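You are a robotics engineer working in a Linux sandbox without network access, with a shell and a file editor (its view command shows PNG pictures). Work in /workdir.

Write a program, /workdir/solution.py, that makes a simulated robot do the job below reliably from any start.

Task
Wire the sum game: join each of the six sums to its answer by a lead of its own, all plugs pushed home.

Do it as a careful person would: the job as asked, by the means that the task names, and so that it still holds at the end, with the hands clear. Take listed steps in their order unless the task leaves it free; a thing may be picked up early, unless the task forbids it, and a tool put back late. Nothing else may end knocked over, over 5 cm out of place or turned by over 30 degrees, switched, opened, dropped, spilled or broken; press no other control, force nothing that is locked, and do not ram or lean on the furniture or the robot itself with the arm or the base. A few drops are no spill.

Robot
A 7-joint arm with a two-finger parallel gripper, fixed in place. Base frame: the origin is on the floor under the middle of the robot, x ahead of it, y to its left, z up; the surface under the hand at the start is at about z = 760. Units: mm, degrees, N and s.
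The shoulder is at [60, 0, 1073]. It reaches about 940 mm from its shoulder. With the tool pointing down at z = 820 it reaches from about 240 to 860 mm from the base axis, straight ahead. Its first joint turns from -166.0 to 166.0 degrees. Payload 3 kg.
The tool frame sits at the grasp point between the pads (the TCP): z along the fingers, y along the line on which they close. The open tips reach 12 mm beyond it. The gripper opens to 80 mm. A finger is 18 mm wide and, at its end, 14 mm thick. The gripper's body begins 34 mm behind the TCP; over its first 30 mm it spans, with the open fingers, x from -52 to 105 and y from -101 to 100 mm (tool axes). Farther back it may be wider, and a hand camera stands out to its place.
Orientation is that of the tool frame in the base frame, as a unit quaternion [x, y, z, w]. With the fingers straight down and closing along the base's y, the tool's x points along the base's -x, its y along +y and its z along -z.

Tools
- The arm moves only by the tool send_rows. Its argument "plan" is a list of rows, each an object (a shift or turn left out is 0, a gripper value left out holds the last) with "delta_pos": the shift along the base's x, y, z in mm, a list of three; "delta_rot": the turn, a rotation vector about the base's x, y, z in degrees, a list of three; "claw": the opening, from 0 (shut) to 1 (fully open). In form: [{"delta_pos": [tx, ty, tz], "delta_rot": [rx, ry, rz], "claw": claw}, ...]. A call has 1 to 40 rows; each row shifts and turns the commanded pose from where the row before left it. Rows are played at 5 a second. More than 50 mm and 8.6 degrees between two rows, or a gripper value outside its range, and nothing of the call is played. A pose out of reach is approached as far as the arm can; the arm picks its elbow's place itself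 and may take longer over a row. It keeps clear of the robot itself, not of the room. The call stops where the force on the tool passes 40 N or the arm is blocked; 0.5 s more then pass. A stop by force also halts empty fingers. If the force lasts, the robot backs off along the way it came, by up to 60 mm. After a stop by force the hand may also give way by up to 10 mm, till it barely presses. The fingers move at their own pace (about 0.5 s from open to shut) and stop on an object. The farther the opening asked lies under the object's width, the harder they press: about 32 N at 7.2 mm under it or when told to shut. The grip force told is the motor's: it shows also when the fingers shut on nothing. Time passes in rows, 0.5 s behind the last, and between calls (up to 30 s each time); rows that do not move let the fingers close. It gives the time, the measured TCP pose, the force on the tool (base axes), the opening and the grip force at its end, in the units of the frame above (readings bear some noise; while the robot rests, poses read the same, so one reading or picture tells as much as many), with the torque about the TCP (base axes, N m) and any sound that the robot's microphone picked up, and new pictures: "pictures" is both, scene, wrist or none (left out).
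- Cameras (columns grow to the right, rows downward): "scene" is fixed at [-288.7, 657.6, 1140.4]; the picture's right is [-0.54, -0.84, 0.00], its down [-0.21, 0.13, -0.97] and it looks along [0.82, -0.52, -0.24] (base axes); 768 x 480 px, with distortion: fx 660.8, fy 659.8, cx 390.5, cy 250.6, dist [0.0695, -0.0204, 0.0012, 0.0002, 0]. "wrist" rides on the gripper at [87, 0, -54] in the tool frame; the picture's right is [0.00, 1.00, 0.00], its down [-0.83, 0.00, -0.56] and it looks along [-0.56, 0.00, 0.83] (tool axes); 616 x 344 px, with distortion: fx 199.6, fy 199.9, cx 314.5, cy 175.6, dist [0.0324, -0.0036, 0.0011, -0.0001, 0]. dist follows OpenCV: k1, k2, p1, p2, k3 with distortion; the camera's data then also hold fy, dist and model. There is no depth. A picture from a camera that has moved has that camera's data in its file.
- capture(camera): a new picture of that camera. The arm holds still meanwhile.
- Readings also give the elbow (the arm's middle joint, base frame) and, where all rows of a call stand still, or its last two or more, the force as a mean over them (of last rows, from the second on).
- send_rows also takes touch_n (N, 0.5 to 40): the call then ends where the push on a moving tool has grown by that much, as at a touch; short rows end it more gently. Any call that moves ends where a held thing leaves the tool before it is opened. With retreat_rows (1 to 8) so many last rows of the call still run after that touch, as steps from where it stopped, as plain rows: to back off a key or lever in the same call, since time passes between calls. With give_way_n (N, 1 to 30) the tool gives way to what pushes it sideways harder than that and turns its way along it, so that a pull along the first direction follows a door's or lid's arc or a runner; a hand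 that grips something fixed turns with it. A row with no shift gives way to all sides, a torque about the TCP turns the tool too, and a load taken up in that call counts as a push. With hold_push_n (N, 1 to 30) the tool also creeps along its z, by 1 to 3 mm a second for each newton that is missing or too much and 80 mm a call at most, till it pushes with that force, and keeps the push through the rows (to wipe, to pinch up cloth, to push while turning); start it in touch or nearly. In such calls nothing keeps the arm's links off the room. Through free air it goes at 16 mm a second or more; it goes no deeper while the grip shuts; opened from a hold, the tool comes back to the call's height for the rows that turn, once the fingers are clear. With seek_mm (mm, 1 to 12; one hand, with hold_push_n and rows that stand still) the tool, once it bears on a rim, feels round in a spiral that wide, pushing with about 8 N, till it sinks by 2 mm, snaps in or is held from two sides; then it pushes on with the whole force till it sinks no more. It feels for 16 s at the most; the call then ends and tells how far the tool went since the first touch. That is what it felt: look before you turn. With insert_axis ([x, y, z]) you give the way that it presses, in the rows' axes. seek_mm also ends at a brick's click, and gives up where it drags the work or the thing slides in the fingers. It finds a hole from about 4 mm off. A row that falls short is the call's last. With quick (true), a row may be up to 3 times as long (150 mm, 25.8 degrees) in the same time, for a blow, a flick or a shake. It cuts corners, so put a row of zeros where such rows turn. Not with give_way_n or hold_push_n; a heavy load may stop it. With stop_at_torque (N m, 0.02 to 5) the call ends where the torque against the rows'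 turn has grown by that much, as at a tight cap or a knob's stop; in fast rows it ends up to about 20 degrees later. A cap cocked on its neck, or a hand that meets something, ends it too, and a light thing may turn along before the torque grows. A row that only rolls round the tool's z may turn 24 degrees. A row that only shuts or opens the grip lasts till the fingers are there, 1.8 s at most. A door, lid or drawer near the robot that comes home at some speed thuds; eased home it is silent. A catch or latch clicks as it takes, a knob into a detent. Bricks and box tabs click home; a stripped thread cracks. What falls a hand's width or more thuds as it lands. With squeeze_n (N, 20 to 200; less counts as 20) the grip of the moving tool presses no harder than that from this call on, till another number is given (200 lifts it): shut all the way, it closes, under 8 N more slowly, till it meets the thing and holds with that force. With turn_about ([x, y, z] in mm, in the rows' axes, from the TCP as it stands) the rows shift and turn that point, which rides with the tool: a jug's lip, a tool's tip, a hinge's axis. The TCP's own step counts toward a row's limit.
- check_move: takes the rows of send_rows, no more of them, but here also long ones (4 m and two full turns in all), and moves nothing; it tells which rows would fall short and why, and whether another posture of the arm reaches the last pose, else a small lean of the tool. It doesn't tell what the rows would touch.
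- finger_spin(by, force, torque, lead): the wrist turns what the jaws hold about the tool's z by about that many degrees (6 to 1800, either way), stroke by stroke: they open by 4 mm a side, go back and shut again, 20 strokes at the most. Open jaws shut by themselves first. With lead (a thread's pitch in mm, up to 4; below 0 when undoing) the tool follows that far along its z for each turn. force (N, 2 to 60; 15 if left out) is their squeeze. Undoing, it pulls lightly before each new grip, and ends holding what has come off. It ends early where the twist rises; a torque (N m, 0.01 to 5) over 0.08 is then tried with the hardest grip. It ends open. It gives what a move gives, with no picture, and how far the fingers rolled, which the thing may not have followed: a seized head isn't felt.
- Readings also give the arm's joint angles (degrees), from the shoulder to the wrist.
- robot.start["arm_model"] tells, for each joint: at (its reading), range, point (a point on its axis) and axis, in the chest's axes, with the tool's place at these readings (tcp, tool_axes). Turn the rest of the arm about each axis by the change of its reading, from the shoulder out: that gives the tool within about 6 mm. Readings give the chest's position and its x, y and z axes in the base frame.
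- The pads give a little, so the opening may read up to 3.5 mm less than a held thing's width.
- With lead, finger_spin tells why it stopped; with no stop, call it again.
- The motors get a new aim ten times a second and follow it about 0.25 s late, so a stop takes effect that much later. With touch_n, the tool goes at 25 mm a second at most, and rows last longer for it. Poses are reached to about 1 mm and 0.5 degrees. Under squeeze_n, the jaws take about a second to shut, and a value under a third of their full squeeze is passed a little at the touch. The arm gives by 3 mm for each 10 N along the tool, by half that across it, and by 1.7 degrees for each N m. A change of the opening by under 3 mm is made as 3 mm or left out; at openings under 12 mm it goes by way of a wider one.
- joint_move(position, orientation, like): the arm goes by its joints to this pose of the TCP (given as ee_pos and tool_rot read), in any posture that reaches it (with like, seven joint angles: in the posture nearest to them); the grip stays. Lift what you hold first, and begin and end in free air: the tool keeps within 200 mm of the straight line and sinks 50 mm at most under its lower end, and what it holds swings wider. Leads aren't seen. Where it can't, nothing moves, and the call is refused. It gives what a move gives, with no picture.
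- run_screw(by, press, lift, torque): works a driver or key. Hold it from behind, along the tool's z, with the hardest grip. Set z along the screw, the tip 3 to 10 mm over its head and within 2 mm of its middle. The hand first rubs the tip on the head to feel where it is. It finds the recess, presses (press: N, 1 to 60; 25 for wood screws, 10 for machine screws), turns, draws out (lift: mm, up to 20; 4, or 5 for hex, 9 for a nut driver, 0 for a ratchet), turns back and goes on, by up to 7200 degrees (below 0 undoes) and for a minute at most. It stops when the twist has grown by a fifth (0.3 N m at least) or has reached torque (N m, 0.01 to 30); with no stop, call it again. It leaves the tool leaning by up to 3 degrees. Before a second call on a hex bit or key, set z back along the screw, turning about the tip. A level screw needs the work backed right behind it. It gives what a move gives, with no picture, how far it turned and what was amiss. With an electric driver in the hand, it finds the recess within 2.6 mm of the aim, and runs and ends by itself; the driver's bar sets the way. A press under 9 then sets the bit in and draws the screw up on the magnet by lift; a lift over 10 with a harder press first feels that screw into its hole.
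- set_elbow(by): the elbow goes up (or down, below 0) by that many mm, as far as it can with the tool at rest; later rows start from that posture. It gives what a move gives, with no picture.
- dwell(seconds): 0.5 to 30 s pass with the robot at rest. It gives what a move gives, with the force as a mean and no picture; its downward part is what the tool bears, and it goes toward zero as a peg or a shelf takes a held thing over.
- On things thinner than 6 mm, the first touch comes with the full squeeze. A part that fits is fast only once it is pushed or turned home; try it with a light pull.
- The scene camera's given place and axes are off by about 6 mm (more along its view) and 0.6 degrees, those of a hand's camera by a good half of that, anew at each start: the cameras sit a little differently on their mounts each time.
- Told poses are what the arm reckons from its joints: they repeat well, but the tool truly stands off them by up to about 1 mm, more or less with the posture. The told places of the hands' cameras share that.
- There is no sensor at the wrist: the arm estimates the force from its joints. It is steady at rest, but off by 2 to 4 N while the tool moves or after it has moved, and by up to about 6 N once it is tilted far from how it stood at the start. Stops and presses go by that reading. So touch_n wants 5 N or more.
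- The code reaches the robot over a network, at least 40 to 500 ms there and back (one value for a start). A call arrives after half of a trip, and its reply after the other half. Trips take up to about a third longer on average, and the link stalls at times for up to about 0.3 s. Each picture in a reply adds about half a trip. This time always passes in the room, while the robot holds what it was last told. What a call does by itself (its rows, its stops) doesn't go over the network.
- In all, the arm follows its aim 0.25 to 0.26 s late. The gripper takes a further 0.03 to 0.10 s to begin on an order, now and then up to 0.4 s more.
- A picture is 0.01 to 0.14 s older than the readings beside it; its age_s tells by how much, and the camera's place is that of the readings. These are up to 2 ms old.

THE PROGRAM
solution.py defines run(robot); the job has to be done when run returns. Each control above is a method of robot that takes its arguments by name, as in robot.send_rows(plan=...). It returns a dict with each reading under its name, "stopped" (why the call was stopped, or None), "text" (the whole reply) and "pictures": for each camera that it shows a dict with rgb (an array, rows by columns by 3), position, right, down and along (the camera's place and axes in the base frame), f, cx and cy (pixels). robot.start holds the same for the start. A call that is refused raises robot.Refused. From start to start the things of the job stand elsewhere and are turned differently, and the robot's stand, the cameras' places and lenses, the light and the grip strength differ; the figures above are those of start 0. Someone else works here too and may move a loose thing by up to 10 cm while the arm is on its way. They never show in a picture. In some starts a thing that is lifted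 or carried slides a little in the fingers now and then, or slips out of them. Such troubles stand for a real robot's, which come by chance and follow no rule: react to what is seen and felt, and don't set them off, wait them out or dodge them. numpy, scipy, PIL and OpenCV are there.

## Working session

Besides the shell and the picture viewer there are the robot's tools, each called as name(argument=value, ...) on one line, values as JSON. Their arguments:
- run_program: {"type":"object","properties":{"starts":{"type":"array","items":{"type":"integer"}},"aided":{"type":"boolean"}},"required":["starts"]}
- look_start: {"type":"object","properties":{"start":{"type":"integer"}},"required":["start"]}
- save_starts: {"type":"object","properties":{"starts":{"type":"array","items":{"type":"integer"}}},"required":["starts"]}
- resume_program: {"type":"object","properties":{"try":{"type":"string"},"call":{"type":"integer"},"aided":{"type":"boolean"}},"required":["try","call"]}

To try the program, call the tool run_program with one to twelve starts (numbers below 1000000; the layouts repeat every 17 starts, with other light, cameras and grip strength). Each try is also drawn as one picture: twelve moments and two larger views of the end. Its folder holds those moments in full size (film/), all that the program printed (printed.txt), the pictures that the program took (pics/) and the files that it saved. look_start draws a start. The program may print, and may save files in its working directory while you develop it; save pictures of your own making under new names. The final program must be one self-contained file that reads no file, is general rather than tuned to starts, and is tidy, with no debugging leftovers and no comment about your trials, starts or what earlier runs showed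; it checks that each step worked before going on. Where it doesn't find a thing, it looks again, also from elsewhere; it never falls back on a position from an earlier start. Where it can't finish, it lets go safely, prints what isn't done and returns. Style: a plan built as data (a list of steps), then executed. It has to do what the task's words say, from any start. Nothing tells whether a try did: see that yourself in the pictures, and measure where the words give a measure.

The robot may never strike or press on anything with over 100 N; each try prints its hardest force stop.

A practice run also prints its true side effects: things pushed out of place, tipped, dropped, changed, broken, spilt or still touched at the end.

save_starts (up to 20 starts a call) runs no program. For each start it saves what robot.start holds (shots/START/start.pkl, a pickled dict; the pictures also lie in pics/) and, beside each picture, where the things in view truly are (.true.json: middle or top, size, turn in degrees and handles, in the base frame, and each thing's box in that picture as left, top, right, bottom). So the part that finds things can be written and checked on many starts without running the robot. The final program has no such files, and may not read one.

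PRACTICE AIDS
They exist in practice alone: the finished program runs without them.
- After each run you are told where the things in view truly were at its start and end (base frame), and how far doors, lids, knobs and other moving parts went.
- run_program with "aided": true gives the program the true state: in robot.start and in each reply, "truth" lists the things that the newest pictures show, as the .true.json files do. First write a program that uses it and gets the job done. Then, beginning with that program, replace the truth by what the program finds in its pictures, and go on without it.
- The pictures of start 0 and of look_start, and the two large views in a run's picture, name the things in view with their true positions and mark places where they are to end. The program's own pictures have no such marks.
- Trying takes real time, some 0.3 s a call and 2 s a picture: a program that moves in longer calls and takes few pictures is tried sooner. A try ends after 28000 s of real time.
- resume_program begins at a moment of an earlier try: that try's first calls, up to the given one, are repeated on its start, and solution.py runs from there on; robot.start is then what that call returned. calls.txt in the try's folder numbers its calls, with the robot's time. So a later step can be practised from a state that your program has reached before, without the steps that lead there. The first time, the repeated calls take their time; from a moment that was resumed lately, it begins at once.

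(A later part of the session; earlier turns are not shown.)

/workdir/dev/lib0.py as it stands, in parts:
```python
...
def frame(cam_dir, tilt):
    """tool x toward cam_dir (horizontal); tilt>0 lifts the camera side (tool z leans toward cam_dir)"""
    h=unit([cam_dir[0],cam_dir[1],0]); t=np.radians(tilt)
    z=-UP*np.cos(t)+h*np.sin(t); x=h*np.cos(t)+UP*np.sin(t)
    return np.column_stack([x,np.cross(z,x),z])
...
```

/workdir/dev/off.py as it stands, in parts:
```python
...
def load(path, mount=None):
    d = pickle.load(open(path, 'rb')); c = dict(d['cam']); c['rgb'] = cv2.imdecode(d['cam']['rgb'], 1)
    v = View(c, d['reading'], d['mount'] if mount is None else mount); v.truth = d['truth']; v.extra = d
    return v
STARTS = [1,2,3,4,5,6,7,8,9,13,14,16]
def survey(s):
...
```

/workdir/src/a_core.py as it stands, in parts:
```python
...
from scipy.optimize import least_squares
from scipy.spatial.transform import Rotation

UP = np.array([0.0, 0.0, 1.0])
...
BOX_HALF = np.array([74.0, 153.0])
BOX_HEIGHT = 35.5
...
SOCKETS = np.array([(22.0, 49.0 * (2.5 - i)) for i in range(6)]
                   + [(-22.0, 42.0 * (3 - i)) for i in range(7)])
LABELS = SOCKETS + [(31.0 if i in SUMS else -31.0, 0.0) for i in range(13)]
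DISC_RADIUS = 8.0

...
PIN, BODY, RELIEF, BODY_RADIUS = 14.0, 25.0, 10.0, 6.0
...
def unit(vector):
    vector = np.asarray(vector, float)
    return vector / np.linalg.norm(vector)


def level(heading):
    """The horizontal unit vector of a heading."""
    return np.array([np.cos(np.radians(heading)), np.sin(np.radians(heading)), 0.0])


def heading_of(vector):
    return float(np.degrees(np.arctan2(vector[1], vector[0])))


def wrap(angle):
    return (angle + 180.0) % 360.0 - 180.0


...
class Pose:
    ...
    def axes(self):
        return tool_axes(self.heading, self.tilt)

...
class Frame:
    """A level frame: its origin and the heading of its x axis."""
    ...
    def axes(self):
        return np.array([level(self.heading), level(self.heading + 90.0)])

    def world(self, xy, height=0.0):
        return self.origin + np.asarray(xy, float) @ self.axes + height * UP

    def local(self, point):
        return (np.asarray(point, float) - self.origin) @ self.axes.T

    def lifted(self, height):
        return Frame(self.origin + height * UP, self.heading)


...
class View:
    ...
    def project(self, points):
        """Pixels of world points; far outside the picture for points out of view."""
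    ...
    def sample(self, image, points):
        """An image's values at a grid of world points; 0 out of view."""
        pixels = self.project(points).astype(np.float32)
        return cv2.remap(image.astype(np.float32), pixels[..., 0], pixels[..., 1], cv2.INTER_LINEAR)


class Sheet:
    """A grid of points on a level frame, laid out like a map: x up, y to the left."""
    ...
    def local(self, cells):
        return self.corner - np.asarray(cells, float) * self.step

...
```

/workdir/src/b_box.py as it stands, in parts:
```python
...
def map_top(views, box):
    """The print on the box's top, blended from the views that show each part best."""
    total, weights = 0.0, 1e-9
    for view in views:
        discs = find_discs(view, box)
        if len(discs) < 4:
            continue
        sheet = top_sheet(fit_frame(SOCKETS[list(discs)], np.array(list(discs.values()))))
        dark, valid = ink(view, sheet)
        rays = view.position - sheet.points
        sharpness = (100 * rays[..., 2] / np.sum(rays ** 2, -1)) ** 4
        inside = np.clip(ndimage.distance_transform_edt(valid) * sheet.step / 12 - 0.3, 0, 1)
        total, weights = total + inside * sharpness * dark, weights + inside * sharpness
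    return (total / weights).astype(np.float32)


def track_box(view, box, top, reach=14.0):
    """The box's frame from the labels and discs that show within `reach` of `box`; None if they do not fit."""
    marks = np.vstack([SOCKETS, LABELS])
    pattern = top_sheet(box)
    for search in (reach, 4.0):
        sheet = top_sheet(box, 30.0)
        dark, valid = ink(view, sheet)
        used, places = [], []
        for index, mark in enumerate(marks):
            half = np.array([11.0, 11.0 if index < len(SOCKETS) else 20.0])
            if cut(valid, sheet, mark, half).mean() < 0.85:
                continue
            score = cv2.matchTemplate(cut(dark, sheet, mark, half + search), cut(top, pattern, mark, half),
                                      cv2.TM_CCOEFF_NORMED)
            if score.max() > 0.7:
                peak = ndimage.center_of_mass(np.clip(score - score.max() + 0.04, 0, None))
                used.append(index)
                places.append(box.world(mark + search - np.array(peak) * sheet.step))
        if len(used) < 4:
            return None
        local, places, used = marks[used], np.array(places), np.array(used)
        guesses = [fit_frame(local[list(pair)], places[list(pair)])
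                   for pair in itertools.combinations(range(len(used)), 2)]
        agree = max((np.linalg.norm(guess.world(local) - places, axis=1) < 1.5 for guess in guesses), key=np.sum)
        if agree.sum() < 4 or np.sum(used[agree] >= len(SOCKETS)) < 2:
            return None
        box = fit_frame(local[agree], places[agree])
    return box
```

```bash
cd /workdir; grep -A1 -E "^ t|^lay" runs/008_start0/printed.txt | tail -n 16 | cut -c1-200 | sed 's/ F .*//' ; python3 - <<'EOF'
s=open('/workdir/src/b_box.py').read()
s=s.replace("""        used, places = [], []
""","""        used, places, labels_in_view = [], [], 0
""").replace("""                continue
            score = cv2.matchTemplate""","""                continue
            labels_in_view += index >= len(SOCKETS)
            score = cv2.matchTemplate""").replace("""np.sum(used[agree] >= len(SOCKETS)) < 2:""","""np.sum(used[agree] >= len(SOCKETS)) < max(2, 0.5 * labels_in_view):""")
open('/workdir/src/b_box.py','w').write(s)
EOF
cat > src/d_plugs.py <<'EOF'


# ---------------------------------------------------------------- seeing the mat and the plugs

def tint_of(rgb, white):
    """Colour without brightness: the logarithms of red and of blue over green, 0 for the mat's white."""
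    red, green, blue = np.moveaxis(np.log(np.asarray(rgb, np.float32) / white * white.mean() + 4), -1, 0)
    return np.stack([red - green, blue - green], -1).astype(np.float32)


def find_mat(views, box):
    """The frame of the mat under the box, and its colour."""
    floor = box.lifted(-BOX_HEIGHT)
    sheet = Sheet(floor, (300, 600), 3.0)
    shown = [view.sample(view.clear() * (1 - box_outline(view, box)), sheet.points) > 0.99 for view in views]
    colours = [view.sample(view.rgb, sheet.points) for view in views]
    beside = (abs(sheet.xy[..., 0]) < 60) & (abs(abs(sheet.xy[..., 1]) - 260) < 80)
    white = np.median(np.vstack([rgb[valid & beside] for rgb, valid in zip(colours, shown)]), 0)
    votes = [valid * np.where(np.linalg.norm(tint_of(rgb, white), axis=-1) < 0.15, 1.0, -1.0)
             for rgb, valid in zip(colours, shown)]
    vote = np.clip(np.sum(votes, 0), -1, 1).astype(np.float32)
    pattern, best, found = Sheet(Frame(np.zeros(3), 0.0), (300, 500), 3.0), -np.inf, None
    for turn in range(-30, 31, 2):
        beyond = np.max(abs(Frame(np.zeros(3), turn).local(pattern.points)) - MAT_HALF, -1)
        rim = np.where(abs(beyond) < 20, -np.sign(beyond), 0).astype(np.float32)
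        score = cv2.filter2D(vote, -1, rim, borderType=cv2.BORDER_CONSTANT)
        if score.max() > best:
            best = score.max()
            found = Frame(sheet.points[np.unravel_index(score.argmax(), score.shape)], box.heading + turn)
    return found, white


def box_outline(view, box):
    """1 where the picture shows the box."""
    corners = np.array([(1, 1), (1, -1), (-1, -1), (-1, 1), (1, 1)]) * (BOX_HALF + 2)
    edge = np.vstack([np.linspace(a, b, 20) for a, b in zip(corners, corners[1:])])
    mask = np.zeros(view.rgb.shape[:2], np.float32)
    for height in (0.0, -BOX_HEIGHT / 2, -BOX_HEIGHT):
        cv2.fillPoly(mask, [view.project(box.world(edge, height)).astype(np.int32)], 1.0)
    return mask


def likeness(view, white, tint=None):
    """From 0 to 1, how much each pixel looks like a lead of this tint, or like any lead on the mat."""
    rgb = cv2.GaussianBlur(view.rgb.astype(np.float32), (0, 0), 0.6)
    seen, light = tint_of(rgb, white), (rgb / white).max(-1)
    strength = np.linalg.norm(seen, axis=-1)
    paper = cv2.morphologyEx(cv2.GaussianBlur(light, (0, 0), 2), cv2.MORPH_CLOSE, np.ones((35, 35), np.uint8))
    dark = np.clip((0.75 - light / (paper + 0.01)) / 0.4, 0, 1)
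    if tint is None:
        return np.maximum(dark, np.clip(strength / 0.4 - 0.3, 0, 1))
    if np.linalg.norm(tint) < 0.3:
        return dark * np.clip((0.45 - strength) / 0.2, 0, 1)
    along = seen @ tint / (tint @ tint)
    across = abs(seen @ np.array([-tint[1], tint[0]])) / (tint @ tint)
    return (np.clip(along / 0.6 - 0.2, 0, 1) * np.clip((0.35 * along + 0.05 - across) / 0.12, 0, 1)).astype(np.float32)


@dataclass
class Plug:
    """A plug: the middle of its body's front face, and the way its pin points."""
    front: np.ndarray
    axis: np.ndarray
    score: float = 0.0

    @property
    def heading(self):
        return heading_of(self.axis)

    def at(self, back):
        return self.front - np.multiply.outer(back, self.axis)


def spot_plugs(view, alike, sheet, least=0.4):
    """The plugs that lie in a sheet's plane, roughly placed, best first."""
    seen = view.sample(alike * view.clear(), sheet.points)
    pattern, scores = Sheet(Frame(np.zeros(3), 0.0), (42, 42), sheet.step), []
    headings = np.arange(0, 360, 10)
    for heading in headings:
        ahead, aside = np.moveaxis(Frame(np.zeros(3), heading).local(pattern.points), -1, 0)
        back, aside = BODY / 2 - ahead, abs(aside)
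        radius = np.interp(back, (BODY, BODY + 0.1, BODY + RELIEF, BODY + RELIEF + 5), (6.0, 4.2, 2.5, 2.0))
        parts = ((1.0, (back > 0) & (back < BODY) & (aside < 5.5)),
                 (0.25, (back > BODY) & (back < BODY + RELIEF + 14) & (aside < radius)),
                 (-0.7, (back > 0) & (back < BODY + RELIEF + 8) & (aside > radius + 2) & (aside < radius + 8)),
                 (-0.55, (back < -3) & (back > -22) & (aside < 6)))
        shape = sum(weight * part / part.sum() for weight, part in parts)
        scores.append(cv2.filter2D(seen, -1, shape.astype(np.float32)))
    best, plugs = np.max(scores, 0), []
    while best.max() > least:
        cell = np.unravel_index(best.argmax(), best.shape)
        axis = level(sheet.frame.heading + headings[np.argmax([score[cell] for score in scores])])
        plugs.append(Plug(sheet.points[cell] + axis * BODY / 2, axis, float(best[cell])))
        offset = sheet.points - sheet.points[cell]
        best[np.linalg.norm(offset - np.clip(offset @ axis, -15, 15)[..., None] * axis, axis=-1) < 11] = 0
    return plugs


def silhouette(view, plug, pixels):
    """From 0 to 1, how much of each pixel the plug's body and relief cover."""
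    first = unit(np.cross(plug.axis, view.position - plug.front))
    angles = np.linspace(0, 2 * np.pi, 24, endpoint=False)[:, None]
    ring = np.cos(angles) * first + np.sin(angles) * np.cross(plug.axis, first)
    distance = np.inf
    for part in (((0, BODY_RADIUS), (BODY, BODY_RADIUS)), ((BODY, 4.2), (BODY + RELIEF, 2.5))):
        points = view.project(np.vstack([plug.at(back) + radius * ring for back, radius in part]))
        sides = ConvexHull(points).equations
        distance = np.minimum(distance, np.max(pixels @ sides[:, :2].T + sides[:, 2], -1))
    return 0.5 - 0.5 * np.tanh(distance / 1.2)


def fit_plug(view, alike, model, spreads, longest=BODY + RELIEF):
    """The plug `model(x)` whose outline fits best; x starts at 0 and stays within about `spreads`."""
    spreads, x = np.asarray(spreads, float), np.zeros(len(spreads))
    clear = view.clear()
    for margin in (7, 4):
        plug = model(x)
        mask = np.zeros(alike.shape, np.uint8)
        ends = view.project(plug.at(np.array([0.0, longest - BODY_RADIUS]))).round().astype(int)
        radius = BODY_RADIUS * view.picture["f"] / ((plug.front - view.position) @ view.axes[:, 2])
        cv2.line(mask, tuple(map(int, ends[0])), tuple(map(int, ends[1])), 1, int(np.clip(2 * (radius + margin), 1, 99)))
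        rows, columns = np.nonzero(mask * clear)
        if len(rows) < 60:
            return plug
        pixels, seen = np.column_stack([columns, rows]).astype(float), alike[rows, columns]
        x = least_squares(lambda x: np.append(silhouette(view, model(x), pixels) - seen, x / spreads), x,
                          loss="soft_l1", f_scale=0.4, max_nfev=25).x
    plug = model(x)
    cover = silhouette(view, plug, pixels)
    plug.score = float(np.minimum(cover, seen).sum() / (np.maximum(cover, seen).sum() + 1e-6))
    return plug


def fit_lying(view, alike, rough):
    return fit_plug(view, alike, lambda x: Plug(rough.front + np.append(x[:2], 0.0), level(rough.heading + x[2])),
                    (5, 5, 10))


def tint_of_plug(view, white, plug):
    across = np.cross(UP, plug.axis) * np.linspace(-3, 3, 5)[:, None, None]
    rgb = view.sample(view.rgb, plug.at(np.linspace(4, BODY - 4, 9)) + across)
    return np.median(tint_of(rgb, white).reshape(-1, 2), 0)
EOF
sed -i 's/^from scipy.spatial.transform import Rotation/from scipy.spatial import ConvexHull\n&/; s/^DISC_RADIUS = 8.0/&\nMAT_HALF = np.array([124.0, 415.0])/' src/a_core.py
cat > dev/t5.py <<'EOF'
exec(open('/workdir/dev/off.py').read())
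import time
ims=[]
for s in STARTS:
    V,box=survey(s); top=pickle.load(open(f'/workdir/runs/011_start{s}/top.pkl','rb'))
    bad=[track_box(v,Frame(box.world((0,d)),box.heading),top) is not None for v in V for d in (42,-49)]
    good=[track_box(v,Frame(box.world((5,5)),box.heading+2),top) is not None for v in V]
    t=time.time(); mat,white=find_mat([V[0],V[1],V[8],V[5]],box); t=time.time()-t
    print(s,'track',sum(good),sum(bad),'mat',box.local(mat.origin),round(mat.heading-box.heading),white.round(),'%.1fs'%t)
    for v,side in ((V[1],1),(V[8],-1)):
        t=time.time()
        sh=Sheet(mat.lifted(BODY_RADIUS),(MAT_HALF[0]-3,MAT_HALF[1]/2-3),1.5,(0,side*MAT_HALF[1]/2))
        P=spot_plugs(v,likeness(v,white)*(1-box_outline(v,box)),sh); out=[]
        for p in sorted(P,key=lambda p:box.local(p.front)[0]):
            c=tint_of_plug(v,white,p); q=fit_lying(v,likeness(v,white,c),p)
            out.append('%.0f,%.1f h%.0f s%.2f/%.2f [%.1f %.1f]'%(*box.local(q.front),wrap(q.heading-box.heading),p.score,q.score,*c))
        if s in (1,3,8,16): print('   ','%.1fs'%(time.time()-t),*out,sep=' | ')
        else: print('   ',len(P),[round(p.score,2) for p in P])
EOF
python3 dev/t5.py
```

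```text
 t 26.0 p [510.0, 377.0, 836.9]
   plug [511.0, 375.0, 827.0] tilt 70 in tool [ 1.97 -0.94  9.91] disc [536.14 331.66 579.81 329.74]
 t 27.9 p [509.8, 387.5, 897.1]
    [([428.0, 424.0, 776.0], 82), ([511.0, 386.0, 887.0], 70)] [{'name': 'red lead', 'centre': [509.0, 486.0, 837.0], 'corners': [[442.0, 442.0, 779.0], [511.0, 407.0, 895.0], [547.0, 531.0, 843.0], [
 t 30.3 p [450.3, 439.8, 1018.8]
    [([417.0, 425.0, 783.0], 58), ([451.0, 439.0, 1009.0], 70)] [{'name': 'red lead', 'centre': [454.0, 501.0, 910.0], 'corners': [[422.0, 443.0, 795.0], [422.0, 443.0, 795.0], [479.0, 537.0, 911.0], 
 t 32.5 p [450.0, 440.0, 1079.1]
    [([430.0, 484.0, 792.0], 18), ([451.0, 439.0, 1069.0], 70)] [{'name': 'red lead', 'centre': [456.0, 505.0, 958.0], 'corners': [[432.0, 491.0, 814.0], [451.0, 460.0, 1077.0], [480.0, 523.0, 965.0],
 t 34.4 p [449.9, 440.1, 1129.1]
    [([430.0, 484.0, 823.0], 7), ([451.0, 439.0, 1119.0], 70)] [{'name': 'red lead', 'centre': [450.0, 492.0, 997.0], 'corners': [[432.0, 486.0, 846.0], [451.0, 460.0, 1127.0], [466.0, 501.0, 1009.0],
lay t 39.4 p [556.8, 333.5, 908.9]
    [([458.0, 479.0, 775.0], 88), ([557.0, 332.0, 899.0], 70)] [{'name': 'red lead', 'centre': [569.0, 427.0, 827.0], 'corners': [[480.0, 474.0, 776.0], [557.0, 353.0, 906.0], [620.0, 429.0, 821.0], [
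 t 41.0 p [583.7, 338.1, 860.0]
    [([460.0, 477.0, 775.0], 88), ([584.0, 336.0, 850.0], 70)] [{'name': 'red lead', 'centre': [584.0, 436.0, 806.0], 'corners': [[481.0, 470.0, 776.0], [585.0, 357.0, 858.0], [642.0, 453.0, 798.0], [
--
 t 43.9 p [539.5, 420.4, 950.4]
1 track 9 0 mat [-36.   3.] 0 [168. 159. 151.] 0.3s
    | 2.3s | -132,345.0 h101 s0.41/0.00 [0.2 -0.0] | -126,273.7 h98 s0.48/0.05 [0.1 -0.0] | -127,372.0 h96 s0.51/0.00 [0.3 -0.0] | -126,206.4 h-91 s1.18/0.81 [1.0 -0.0] | -119,254.3 h88 s0.62/0.10 [0.2 -0.0] | -117,299.1 h76 s0.44/0.01 [0.0 -0.0] | -106,384.3 h48 s0.45/0.00 [0.2 -0.0] | -90,257.2 h102 s0.56/0.02 [0.3 -0.0] | -94,379.2 h104 s0.50/0.49 [0.3 -0.0] | -92,283.0 h99 s0.43/0.00 [0.1 -0.0] | -88,206.2 h-91 s1.18/0.80 [1.1 -0.0] | -78,307.7 h-79 s0.46/0.00 [0.2 -0.0] | -65,160.7 h-179 s0.91/0.63 [0.1 -0.1] | -50,206.3 h-91 s1.03/0.80 [-0.4 0.7] | -36,226.8 h81 s0.51/0.42 [-0.0 0.1] | -26,206.3 h-103 s0.40/0.50 [0.0 -0.1] | -13,238.8 h92 s0.48/0.59 [-0.1 0.3] | -12,206.2 h-90 s0.81/0.80 [-0.5 0.7] | -11,163.5 h5 s0.78/0.57 [0.0 -0.1] | -7,275.7 h89 s0.42/0.14 [-0.0 0.0] | -2,161.7 h-0 s0.42/0.56 [0.1 -0.2] | 19,297.8 h100 s0.40/0.02 [-0.2 -0.1] | 26,206.3 h-90 s1.18/0.80 [-0.7 -0.5] | 31,258.9 h82 s0.54/0.00 [-0.2 -0.2] | 57,417.2 h101 s0.45/0.01 [-0.2 -0.2] | 64,206.1 h-90 s1.17/0.79 [-0.7 -0.5] | 64,238.9 h87 s0.55/0.60 [-0.3 -0.3] | 80,152.8 h-4 s0.51/0.58 [0.1 -0.1]
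    | 2.4s | -129,-311.2 h-94 s0.52/0.43 [0.3 -0.2] | -124,-244.0 h-79 s0.51/0.45 [0.3 -0.1] | -124,-375.2 h-84 s0.56/0.47 [0.3 -0.1] | -126,-205.6 h90 s1.08/0.83 [0.7 -0.8] | -119,-258.4 h81 s0.66/0.18 [0.1 -0.0] | -118,-334.2 h-75 s0.48/0.01 [0.1 -0.0] | -103,-386.2 h-43 s0.42/0.01 [0.2 -0.1] | -94,-379.9 h-101 s0.49/0.00 [0.2 -0.1] | -89,-256.6 h-105 s0.56/0.07 [0.2 -0.1] | -88,-206.0 h90 s1.16/0.83 [0.7 -0.7] | -80,-294.6 h-82 s0.59/0.16 [0.2 -0.1] | -78,-302.9 h-82 s0.48/0.14 [0.2 -0.1] | -55,-310.9 h-99 s0.43/0.10 [0.0 0.1] | -51,-206.1 h90 s1.15/0.83 [0.3 0.7] | -45,-255.8 h-91 s0.51/0.06 [0.0 0.2] | -45,-265.4 h82 s0.41/0.10 [0.0 0.1] | -13,-238.5 h-91 s0.55/0.63 [0.1 0.3] | -13,-206.4 h90 s1.15/0.81 [0.3 0.7] | -6,-287.1 h-80 s0.47/0.10 [0.0 0.1] | 17,-346.5 h-99 s0.44/0.28 [-0.0 0.0] | 26,-206.3 h90 s1.12/0.76 [-0.0 0.0] | 28,-266.2 h83 s0.45/0.32 [-0.0 0.0] | 25,-238.7 h-91 s0.50/0.65 [-0.0 0.0] | 36,-381.0 h-63 s0.45/0.30 [0.0 -0.0] | 50,-383.0 h-117 s0.43/0.27 [-0.0 -0.0] | 60,-278.0 h-97 s0.44/0.30 [-0.0 0.0] | 59,-289.5 h99 s0.41/0.28 [-0.0 0.0] | 63,-206.7 h90 s1.14/0.76 [-0.0 0.0] | 64,-239.2 h-89 s0.57/0.64 [-0.0 0.0] | 68,-350.5 h-82 s0.42/0.27 [-0.0 -0.0]
2 track 9 0 mat [-36.  -3.] 0 [162. 141. 122.] 0.3s
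    25 [1.17, 1.17, 1.15, 1.14, 1.13, 1.13, 0.63, 0.61, 0.57, 0.54, 0.53, 0.53, 0.52, 0.5, 0.5, 0.49, 0.47, 0.47, 0.47, 0.45, 0.44, 0.44, 0.44, 0.43, 0.41]
    29 [1.16, 1.15, 1.13, 1.13, 1.12, 1.04, 0.71, 0.61, 0.59, 0.59, 0.58, 0.55, 0.54, 0.54, 0.52, 0.51, 0.51, 0.5, 0.5, 0.48, 0.47, 0.45, 0.45, 0.44, 0.43, 0.42, 0.41, 0.41, 0.4]
3 track 9 0 mat [-36.   3.] 0 [158. 138. 122.] 0.3s
    | 1.3s | -128,276.7 h99 s0.46/0.07 [0.1 -0.0] | -126,370.3 h91 s0.43/0.01 [0.2 -0.0] | -126,205.3 h-91 s1.14/0.85 [1.0 -0.0] | -118,245.3 h89 s0.60/0.18 [0.3 -0.0] | -119,297.5 h81 s0.40/0.04 [0.1 -0.0] | -90,281.7 h100 s0.40/0.03 [0.2 -0.0] | -88,205.5 h-91 s1.15/0.84 [0.9 -0.0] | -87,238.0 h87 s0.56/0.61 [0.3 -0.0] | -51,205.0 h-91 s1.04/0.81 [-0.3 0.6] | -43,255.1 h87 s0.45/0.06 [0.0 0.1] | -17,255.9 h102 s0.43/0.01 [-0.0 0.2] | -12,204.8 h-90 s1.06/0.80 [-0.3 0.6] | 26,205.1 h-90 s1.16/0.83 [-0.7 -0.6] | 31,256.2 h79 s0.55/0.00 [-0.2 -0.2] | 63,236.9 h92 s0.55/0.60 [-0.3 -0.2] | 63,204.7 h-90 s1.16/0.84 [-0.8 -0.6]
    | 1.8s | -126,-349.7 h120 s0.43/0.24 [0.1 0.0] | -126,-304.7 h-95 s0.44/0.04 [0.1 -0.0] | -125,-205.6 h90 s1.08/0.79 [0.7 -0.8] | -122,-261.7 h-77 s0.54/0.41 [0.4 -0.1] | -117,-283.2 h-82 s0.46/0.05 [0.1 -0.0] | -117,-328.0 h-75 s0.43/0.04 [0.1 -0.0] | -109,-380.5 h-62 s0.65/0.24 [0.2 -0.1] | -85,-247.1 h-101 s0.54/0.12 [0.3 -0.1] | -86,-282.8 h-89 s0.41/0.48 [0.3 -0.1] | -87,-206.0 h90 s1.15/0.84 [0.7 -0.7] | -50,-205.9 h90 s1.10/0.85 [0.3 0.6] | -44,-254.0 h-91 s0.47/0.11 [0.0 0.1] | -32,-383.4 h-55 s0.46/0.32 [0.0 0.1] | -12,-206.0 h91 s1.08/0.84 [0.3 0.7] | -6,-255.2 h-88 s0.46/0.08 [0.0 0.1] | 21,-346.3 h116 s0.45/0.42 [-0.0 0.0] | 27,-206.4 h91 s1.10/0.84 [0.0 0.0] | 28,-239.1 h-87 s0.50/0.71 [0.0 -0.0] | 42,-380.8 h-56 s0.60/0.46 [-0.0 0.0] | 47,-382.0 h-44 s0.46/0.47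 [-0.0 0.0] | 65,-206.1 h90 s1.07/0.81 [0.0 0.0] | 65,-238.5 h-89 s0.45/0.69 [0.0 -0.0]
4 track 9 0 mat [-36.  -0.] 0 [122. 107.  97.] 0.3s
    30 [1.21, 1.21, 1.18, 1.18, 1.05, 0.98, 0.61, 0.59, 0.57, 0.56, 0.54, 0.54, 0.51, 0.51, 0.49, 0.49, 0.48, 0.48, 0.47, 0.47, 0.46, 0.46, 0.45, 0.45, 0.44, 0.43, 0.43, 0.42, 0.41, 0.4]
    32 [1.18, 1.16, 1.15, 1.12, 1.12, 1.09, 0.72, 0.65, 0.6, 0.59, 0.58, 0.56, 0.55, 0.55, 0.52, 0.52, 0.51, 0.51, 0.51, 0.5, 0.49, 0.48, 0.47, 0.47, 0.47, 0.46, 0.45, 0.42, 0.42, 0.42, 0.41, 0.4]
5 track 9 0 mat [-36.   0.] 0 [181. 163. 143.] 0.3s
    25 [1.19, 1.19, 1.18, 1.16, 1.12, 1.11, 0.6, 0.55, 0.54, 0.53, 0.52, 0.51, 0.48, 0.48, 0.47, 0.47, 0.47, 0.46, 0.46, 0.45, 0.44, 0.42, 0.42, 0.42, 0.4]
    30 [1.16, 1.13, 1.12, 1.12, 1.12, 1.11, 0.7, 0.6, 0.58, 0.58, 0.54, 0.54, 0.53, 0.53, 0.53, 0.52, 0.52, 0.52, 0.52, 0.5, 0.5, 0.48, 0.47, 0.47, 0.47, 0.45, 0.45, 0.42, 0.4, 0.4]
6 track 9 0 mat [-36.   3.] 0 [182. 159. 139.] 0.3s
    31 [1.21, 1.19, 1.18, 1.16, 1.13, 1.0, 0.65, 0.59, 0.56, 0.56, 0.55, 0.55, 0.55, 0.54, 0.54, 0.52, 0.51, 0.48, 0.48, 0.47, 0.47, 0.47, 0.46, 0.45, 0.45, 0.44, 0.42, 0.42, 0.41, 0.4, 0.4]
    33 [1.17, 1.17, 1.15, 1.14, 1.11, 1.09, 0.61, 0.59, 0.58, 0.57, 0.54, 0.54, 0.54, 0.53, 0.53, 0.52, 0.51, 0.5, 0.5, 0.49, 0.48, 0.47, 0.46, 0.45, 0.45, 0.44, 0.43, 0.43, 0.43, 0.41, 0.41, 0.41, 0.41]
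7 track 9 0 mat [-36.   3.] 0 [174. 165. 148.] 0.3s
    17 [1.18, 1.17, 1.15, 1.09, 1.07, 1.07, 0.64, 0.55, 0.54, 0.52, 0.47, 0.46, 0.44, 0.44, 0.41, 0.41, 0.41]
    23 [1.17, 1.1, 1.09, 1.08, 1.08, 1.07, 0.6, 0.59, 0.54, 0.53, 0.48, 0.48, 0.47, 0.47, 0.47, 0.46, 0.46, 0.44, 0.44, 0.42, 0.41, 0.41, 0.4]
8 track 9 0 mat [-36.   0.] 0 [176. 156. 140.] 0.3s
    | 0.9s | -125,205.9 h-90 s1.14/0.84 [1.1 -0.1] | -125,238.1 h88 s0.51/0.62 [0.3 -0.0] | -90,255.3 h104 s0.54/0.03 [0.2 -0.0] | -88,205.9 h-91 s1.16/0.81 [1.1 -0.0] | -50,205.7 h-90 s1.04/0.78 [-0.4 0.6] | -44,257.6 h81 s0.44/0.02 [-0.0 0.1] | -12,206.0 h-91 s1.02/0.79 [-0.3 0.6] | -5,254.5 h86 s0.42/0.03 [-0.0 0.0] | 26,206.4 h-90 s1.12/0.80 [-0.7 -0.6] | 30,257.9 h93 s0.51/0.13 [-0.1 -0.2] | 59,258.6 h101 s0.47/0.07 [-0.1 -0.2] | 64,206.3 h-90 s1.13/0.81 [-0.7 -0.5]
    | 1.7s | -129,-279.5 h-102 s0.45/0.02 [0.2 -0.1] | -128,-307.8 h-93 s0.47/0.00 [0.2 -0.1] | -126,-206.1 h90 s1.13/0.85 [0.6 -0.6] | -124,-374.0 h-84 s0.59/0.49 [0.3 -0.2] | -118,-247.7 h-92 s0.61/0.16 [0.3 -0.1] | -119,-315.0 h80 s0.50/0.01 [0.2 -0.1] | -103,-383.8 h-45 s0.45/0.01 [0.2 -0.1] | -93,-381.6 h-102 s0.53/0.00 [0.3 -0.1] | -92,-282.7 h-100 s0.43/0.00 [0.2 -0.1] | -86,-246.7 h-79 s0.55/0.45 [0.4 -0.2] | -88,-206.3 h90 s1.16/0.84 [0.6 -0.5] | -79,-324.7 h-79 s0.45/0.00 [0.3 -0.1] | -50,-206.1 h90 s1.09/0.84 [0.3 0.6] | -45,-256.2 h-91 s0.48/0.13 [0.0 0.0] | -13,-206.0 h90 s1.06/0.83 [0.3 0.6] | -7,-258.2 h-88 s0.43/0.09 [0.1 0.1] | 26,-206.4 h90 s1.02/0.78 [0.0 0.0] | 26,-239.0 h-91 s0.45/0.68 [0.0 -0.0] | 63,-238.3 h-93 s0.45/0.67 [0.0 -0.0] | 64,-206.4 h90 s1.04/0.78 [0.0 -0.0] | 81,-151.1 h10 s0.43/0.52 [0.1 -0.1]
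9 track 9 0 mat [-36.  -3.] 0 [185. 180. 174.] 0.3s
    28 [1.2, 1.2, 1.17, 1.16, 1.15, 1.03, 0.8, 0.67, 0.6, 0.56, 0.56, 0.54, 0.54, 0.53, 0.53, 0.52, 0.49, 0.48, 0.47, 0.46, 0.45, 0.45, 0.44, 0.44, 0.43, 0.43, 0.43, 0.4]
    28 [1.15, 1.12, 1.11, 1.08, 1.05, 0.99, 0.56, 0.56, 0.56, 0.53, 0.52, 0.52, 0.52, 0.51, 0.51, 0.51, 0.5, 0.48, 0.48, 0.46, 0.45, 0.45, 0.44, 0.44, 0.44, 0.42, 0.42, 0.41]
13 track 9 0 mat [-36.   0.] 0 [196. 173. 159.] 0.3s
    23 [1.2, 1.19, 1.18, 1.18, 1.03, 0.91, 0.85, 0.59, 0.58, 0.57, 0.54, 0.52, 0.49, 0.49, 0.49, 0.45, 0.45, 0.45, 0.43, 0.42, 0.41, 0.41, 0.41]
    24 [1.15, 1.14, 1.13, 1.13, 1.11, 1.09, 0.64, 0.57, 0.56, 0.55, 0.54, 0.54, 0.52, 0.51, 0.5, 0.5, 0.5, 0.49, 0.47, 0.44, 0.43, 0.43, 0.42, 0.41]
14 track 9 0 mat [-36.   3.] 0 [164. 153. 132.] 0.3s
    23 [1.19, 1.17, 1.13, 1.12, 1.1, 1.03, 0.62, 0.58, 0.54, 0.52, 0.52, 0.5, 0.48, 0.48, 0.47, 0.45, 0.45, 0.43, 0.43, 0.42, 0.42, 0.41, 0.41]
    29 [1.14, 1.13, 1.13, 1.13, 1.11, 1.09, 0.73, 0.71, 0.6, 0.56, 0.56, 0.56, 0.56, 0.52, 0.52, 0.51, 0.51, 0.5, 0.49, 0.47, 0.47, 0.46, 0.46, 0.46, 0.45, 0.44, 0.42, 0.42, 0.41]
16 track 9 0 mat [-36.  -0.] 0 [173. 154. 144.] 0.3s
    | 1.7s | -132,280.2 h100 s0.44/0.00 [0.1 -0.0] | -129,367.8 h85 s0.49/0.45 [0.3 -0.0] | -128,205.0 h-90 s1.20/0.81 [1.1 -0.0] | -119,255.1 h84 s0.57/0.03 [0.2 -0.0] | -122,280.8 h-79 s0.41/0.01 [0.1 -0.0] | -110,382.3 h48 s0.45/0.43 [0.4 -0.0] | -100,381.3 h108 s0.47/0.00 [0.2 -0.0] | -95,256.9 h101 s0.54/0.00 [0.1 -0.0] | -90,204.9 h-90 s1.20/0.81 [1.1 -0.0] | -85,357.6 h92 s0.44/0.00 [0.1 -0.0] | -83,276.4 h80 s0.42/0.00 [0.1 -0.0] | -81,305.7 h-80 s0.45/0.00 [0.2 -0.0] | -67,161.0 h175 s0.55/0.57 [0.0 -0.1] | -52,204.8 h-91 s0.93/0.80 [-0.4 0.7] | -44,240.7 h91 s0.52/0.22 [-0.1 0.2] | -18,257.2 h102 s0.46/0.02 [-0.1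 0.2] | -14,205.2 h-91 s1.10/0.79 [-0.4 0.6] | 24,205.4 h-90 s1.16/0.78 [-0.8 -0.5] | 29,257.7 h81 s0.51/0.03 [-0.1 -0.1] | 62,205.4 h-90 s1.18/0.78 [-0.7 -0.5] | 67,257.6 h80 s0.54/0.01 [-0.2 -0.2]
    | 2.2s | -125,-306.0 h-95 s0.48/0.04 [0.1 -0.0] | -125,-206.0 h90 s1.12/0.83 [0.7 -0.7] | -121,-376.7 h-81 s0.62/0.44 [0.3 -0.2] | -117,-332.0 h-76 s0.53/0.05 [0.1 -0.0] | -118,-229.9 h-78 s0.55/0.24 [0.1 -0.0] | -117,-285.2 h-84 s0.51/0.04 [0.1 -0.0] | -101,-382.8 h-46 s0.52/0.09 [0.2 -0.1] | -90,-379.7 h-103 s0.51/0.01 [0.3 -0.1] | -90,-282.7 h-101 s0.44/0.01 [0.2 -0.1] | -85,-243.8 h-80 s0.55/0.50 [0.4 -0.2] | -87,-205.6 h90 s1.16/0.83 [0.6 -0.6] | -81,-321.6 h-83 s0.49/0.47 [0.3 -0.1] | -49,-205.8 h90 s1.12/0.83 [0.3 0.7] | -42,-253.4 h-90 s0.56/0.10 [0.1 0.2] | -34,-382.1 h-61 s0.53/0.22 [0.1 0.1] | -14,-257.1 h-106 s0.50/0.05 [0.1 0.2] | -11,-206.0 h90 s1.12/0.83 [0.3 0.7] | 20,-313.7 h95 s0.43/0.30 [-0.0 0.0] | 25,-363.7 h-84 s0.49/0.31 [-0.0 0.0] | 27,-205.9 h90 s1.12/0.78 [0.0 0.0] | 27,-238.7 h-89 s0.51/0.66 [0.0 -0.0] | 36,-378.5 h-66 s0.45/0.31 [0.0 -0.0] | 53,-382.4 h-115 s0.44/0.29 [0.0 -0.0] | 61,-305.3 h-98 s0.42/0.30 [-0.0 0.0] | 65,-206.0 h90 s1.11/0.77 [0.0 0.0] | 65,-238.5 h-90 s0.50/0.65 [0.0 -0.0] | 70,-349.5 h-81 s0.42/0.28 [-0.0 0.0]
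```

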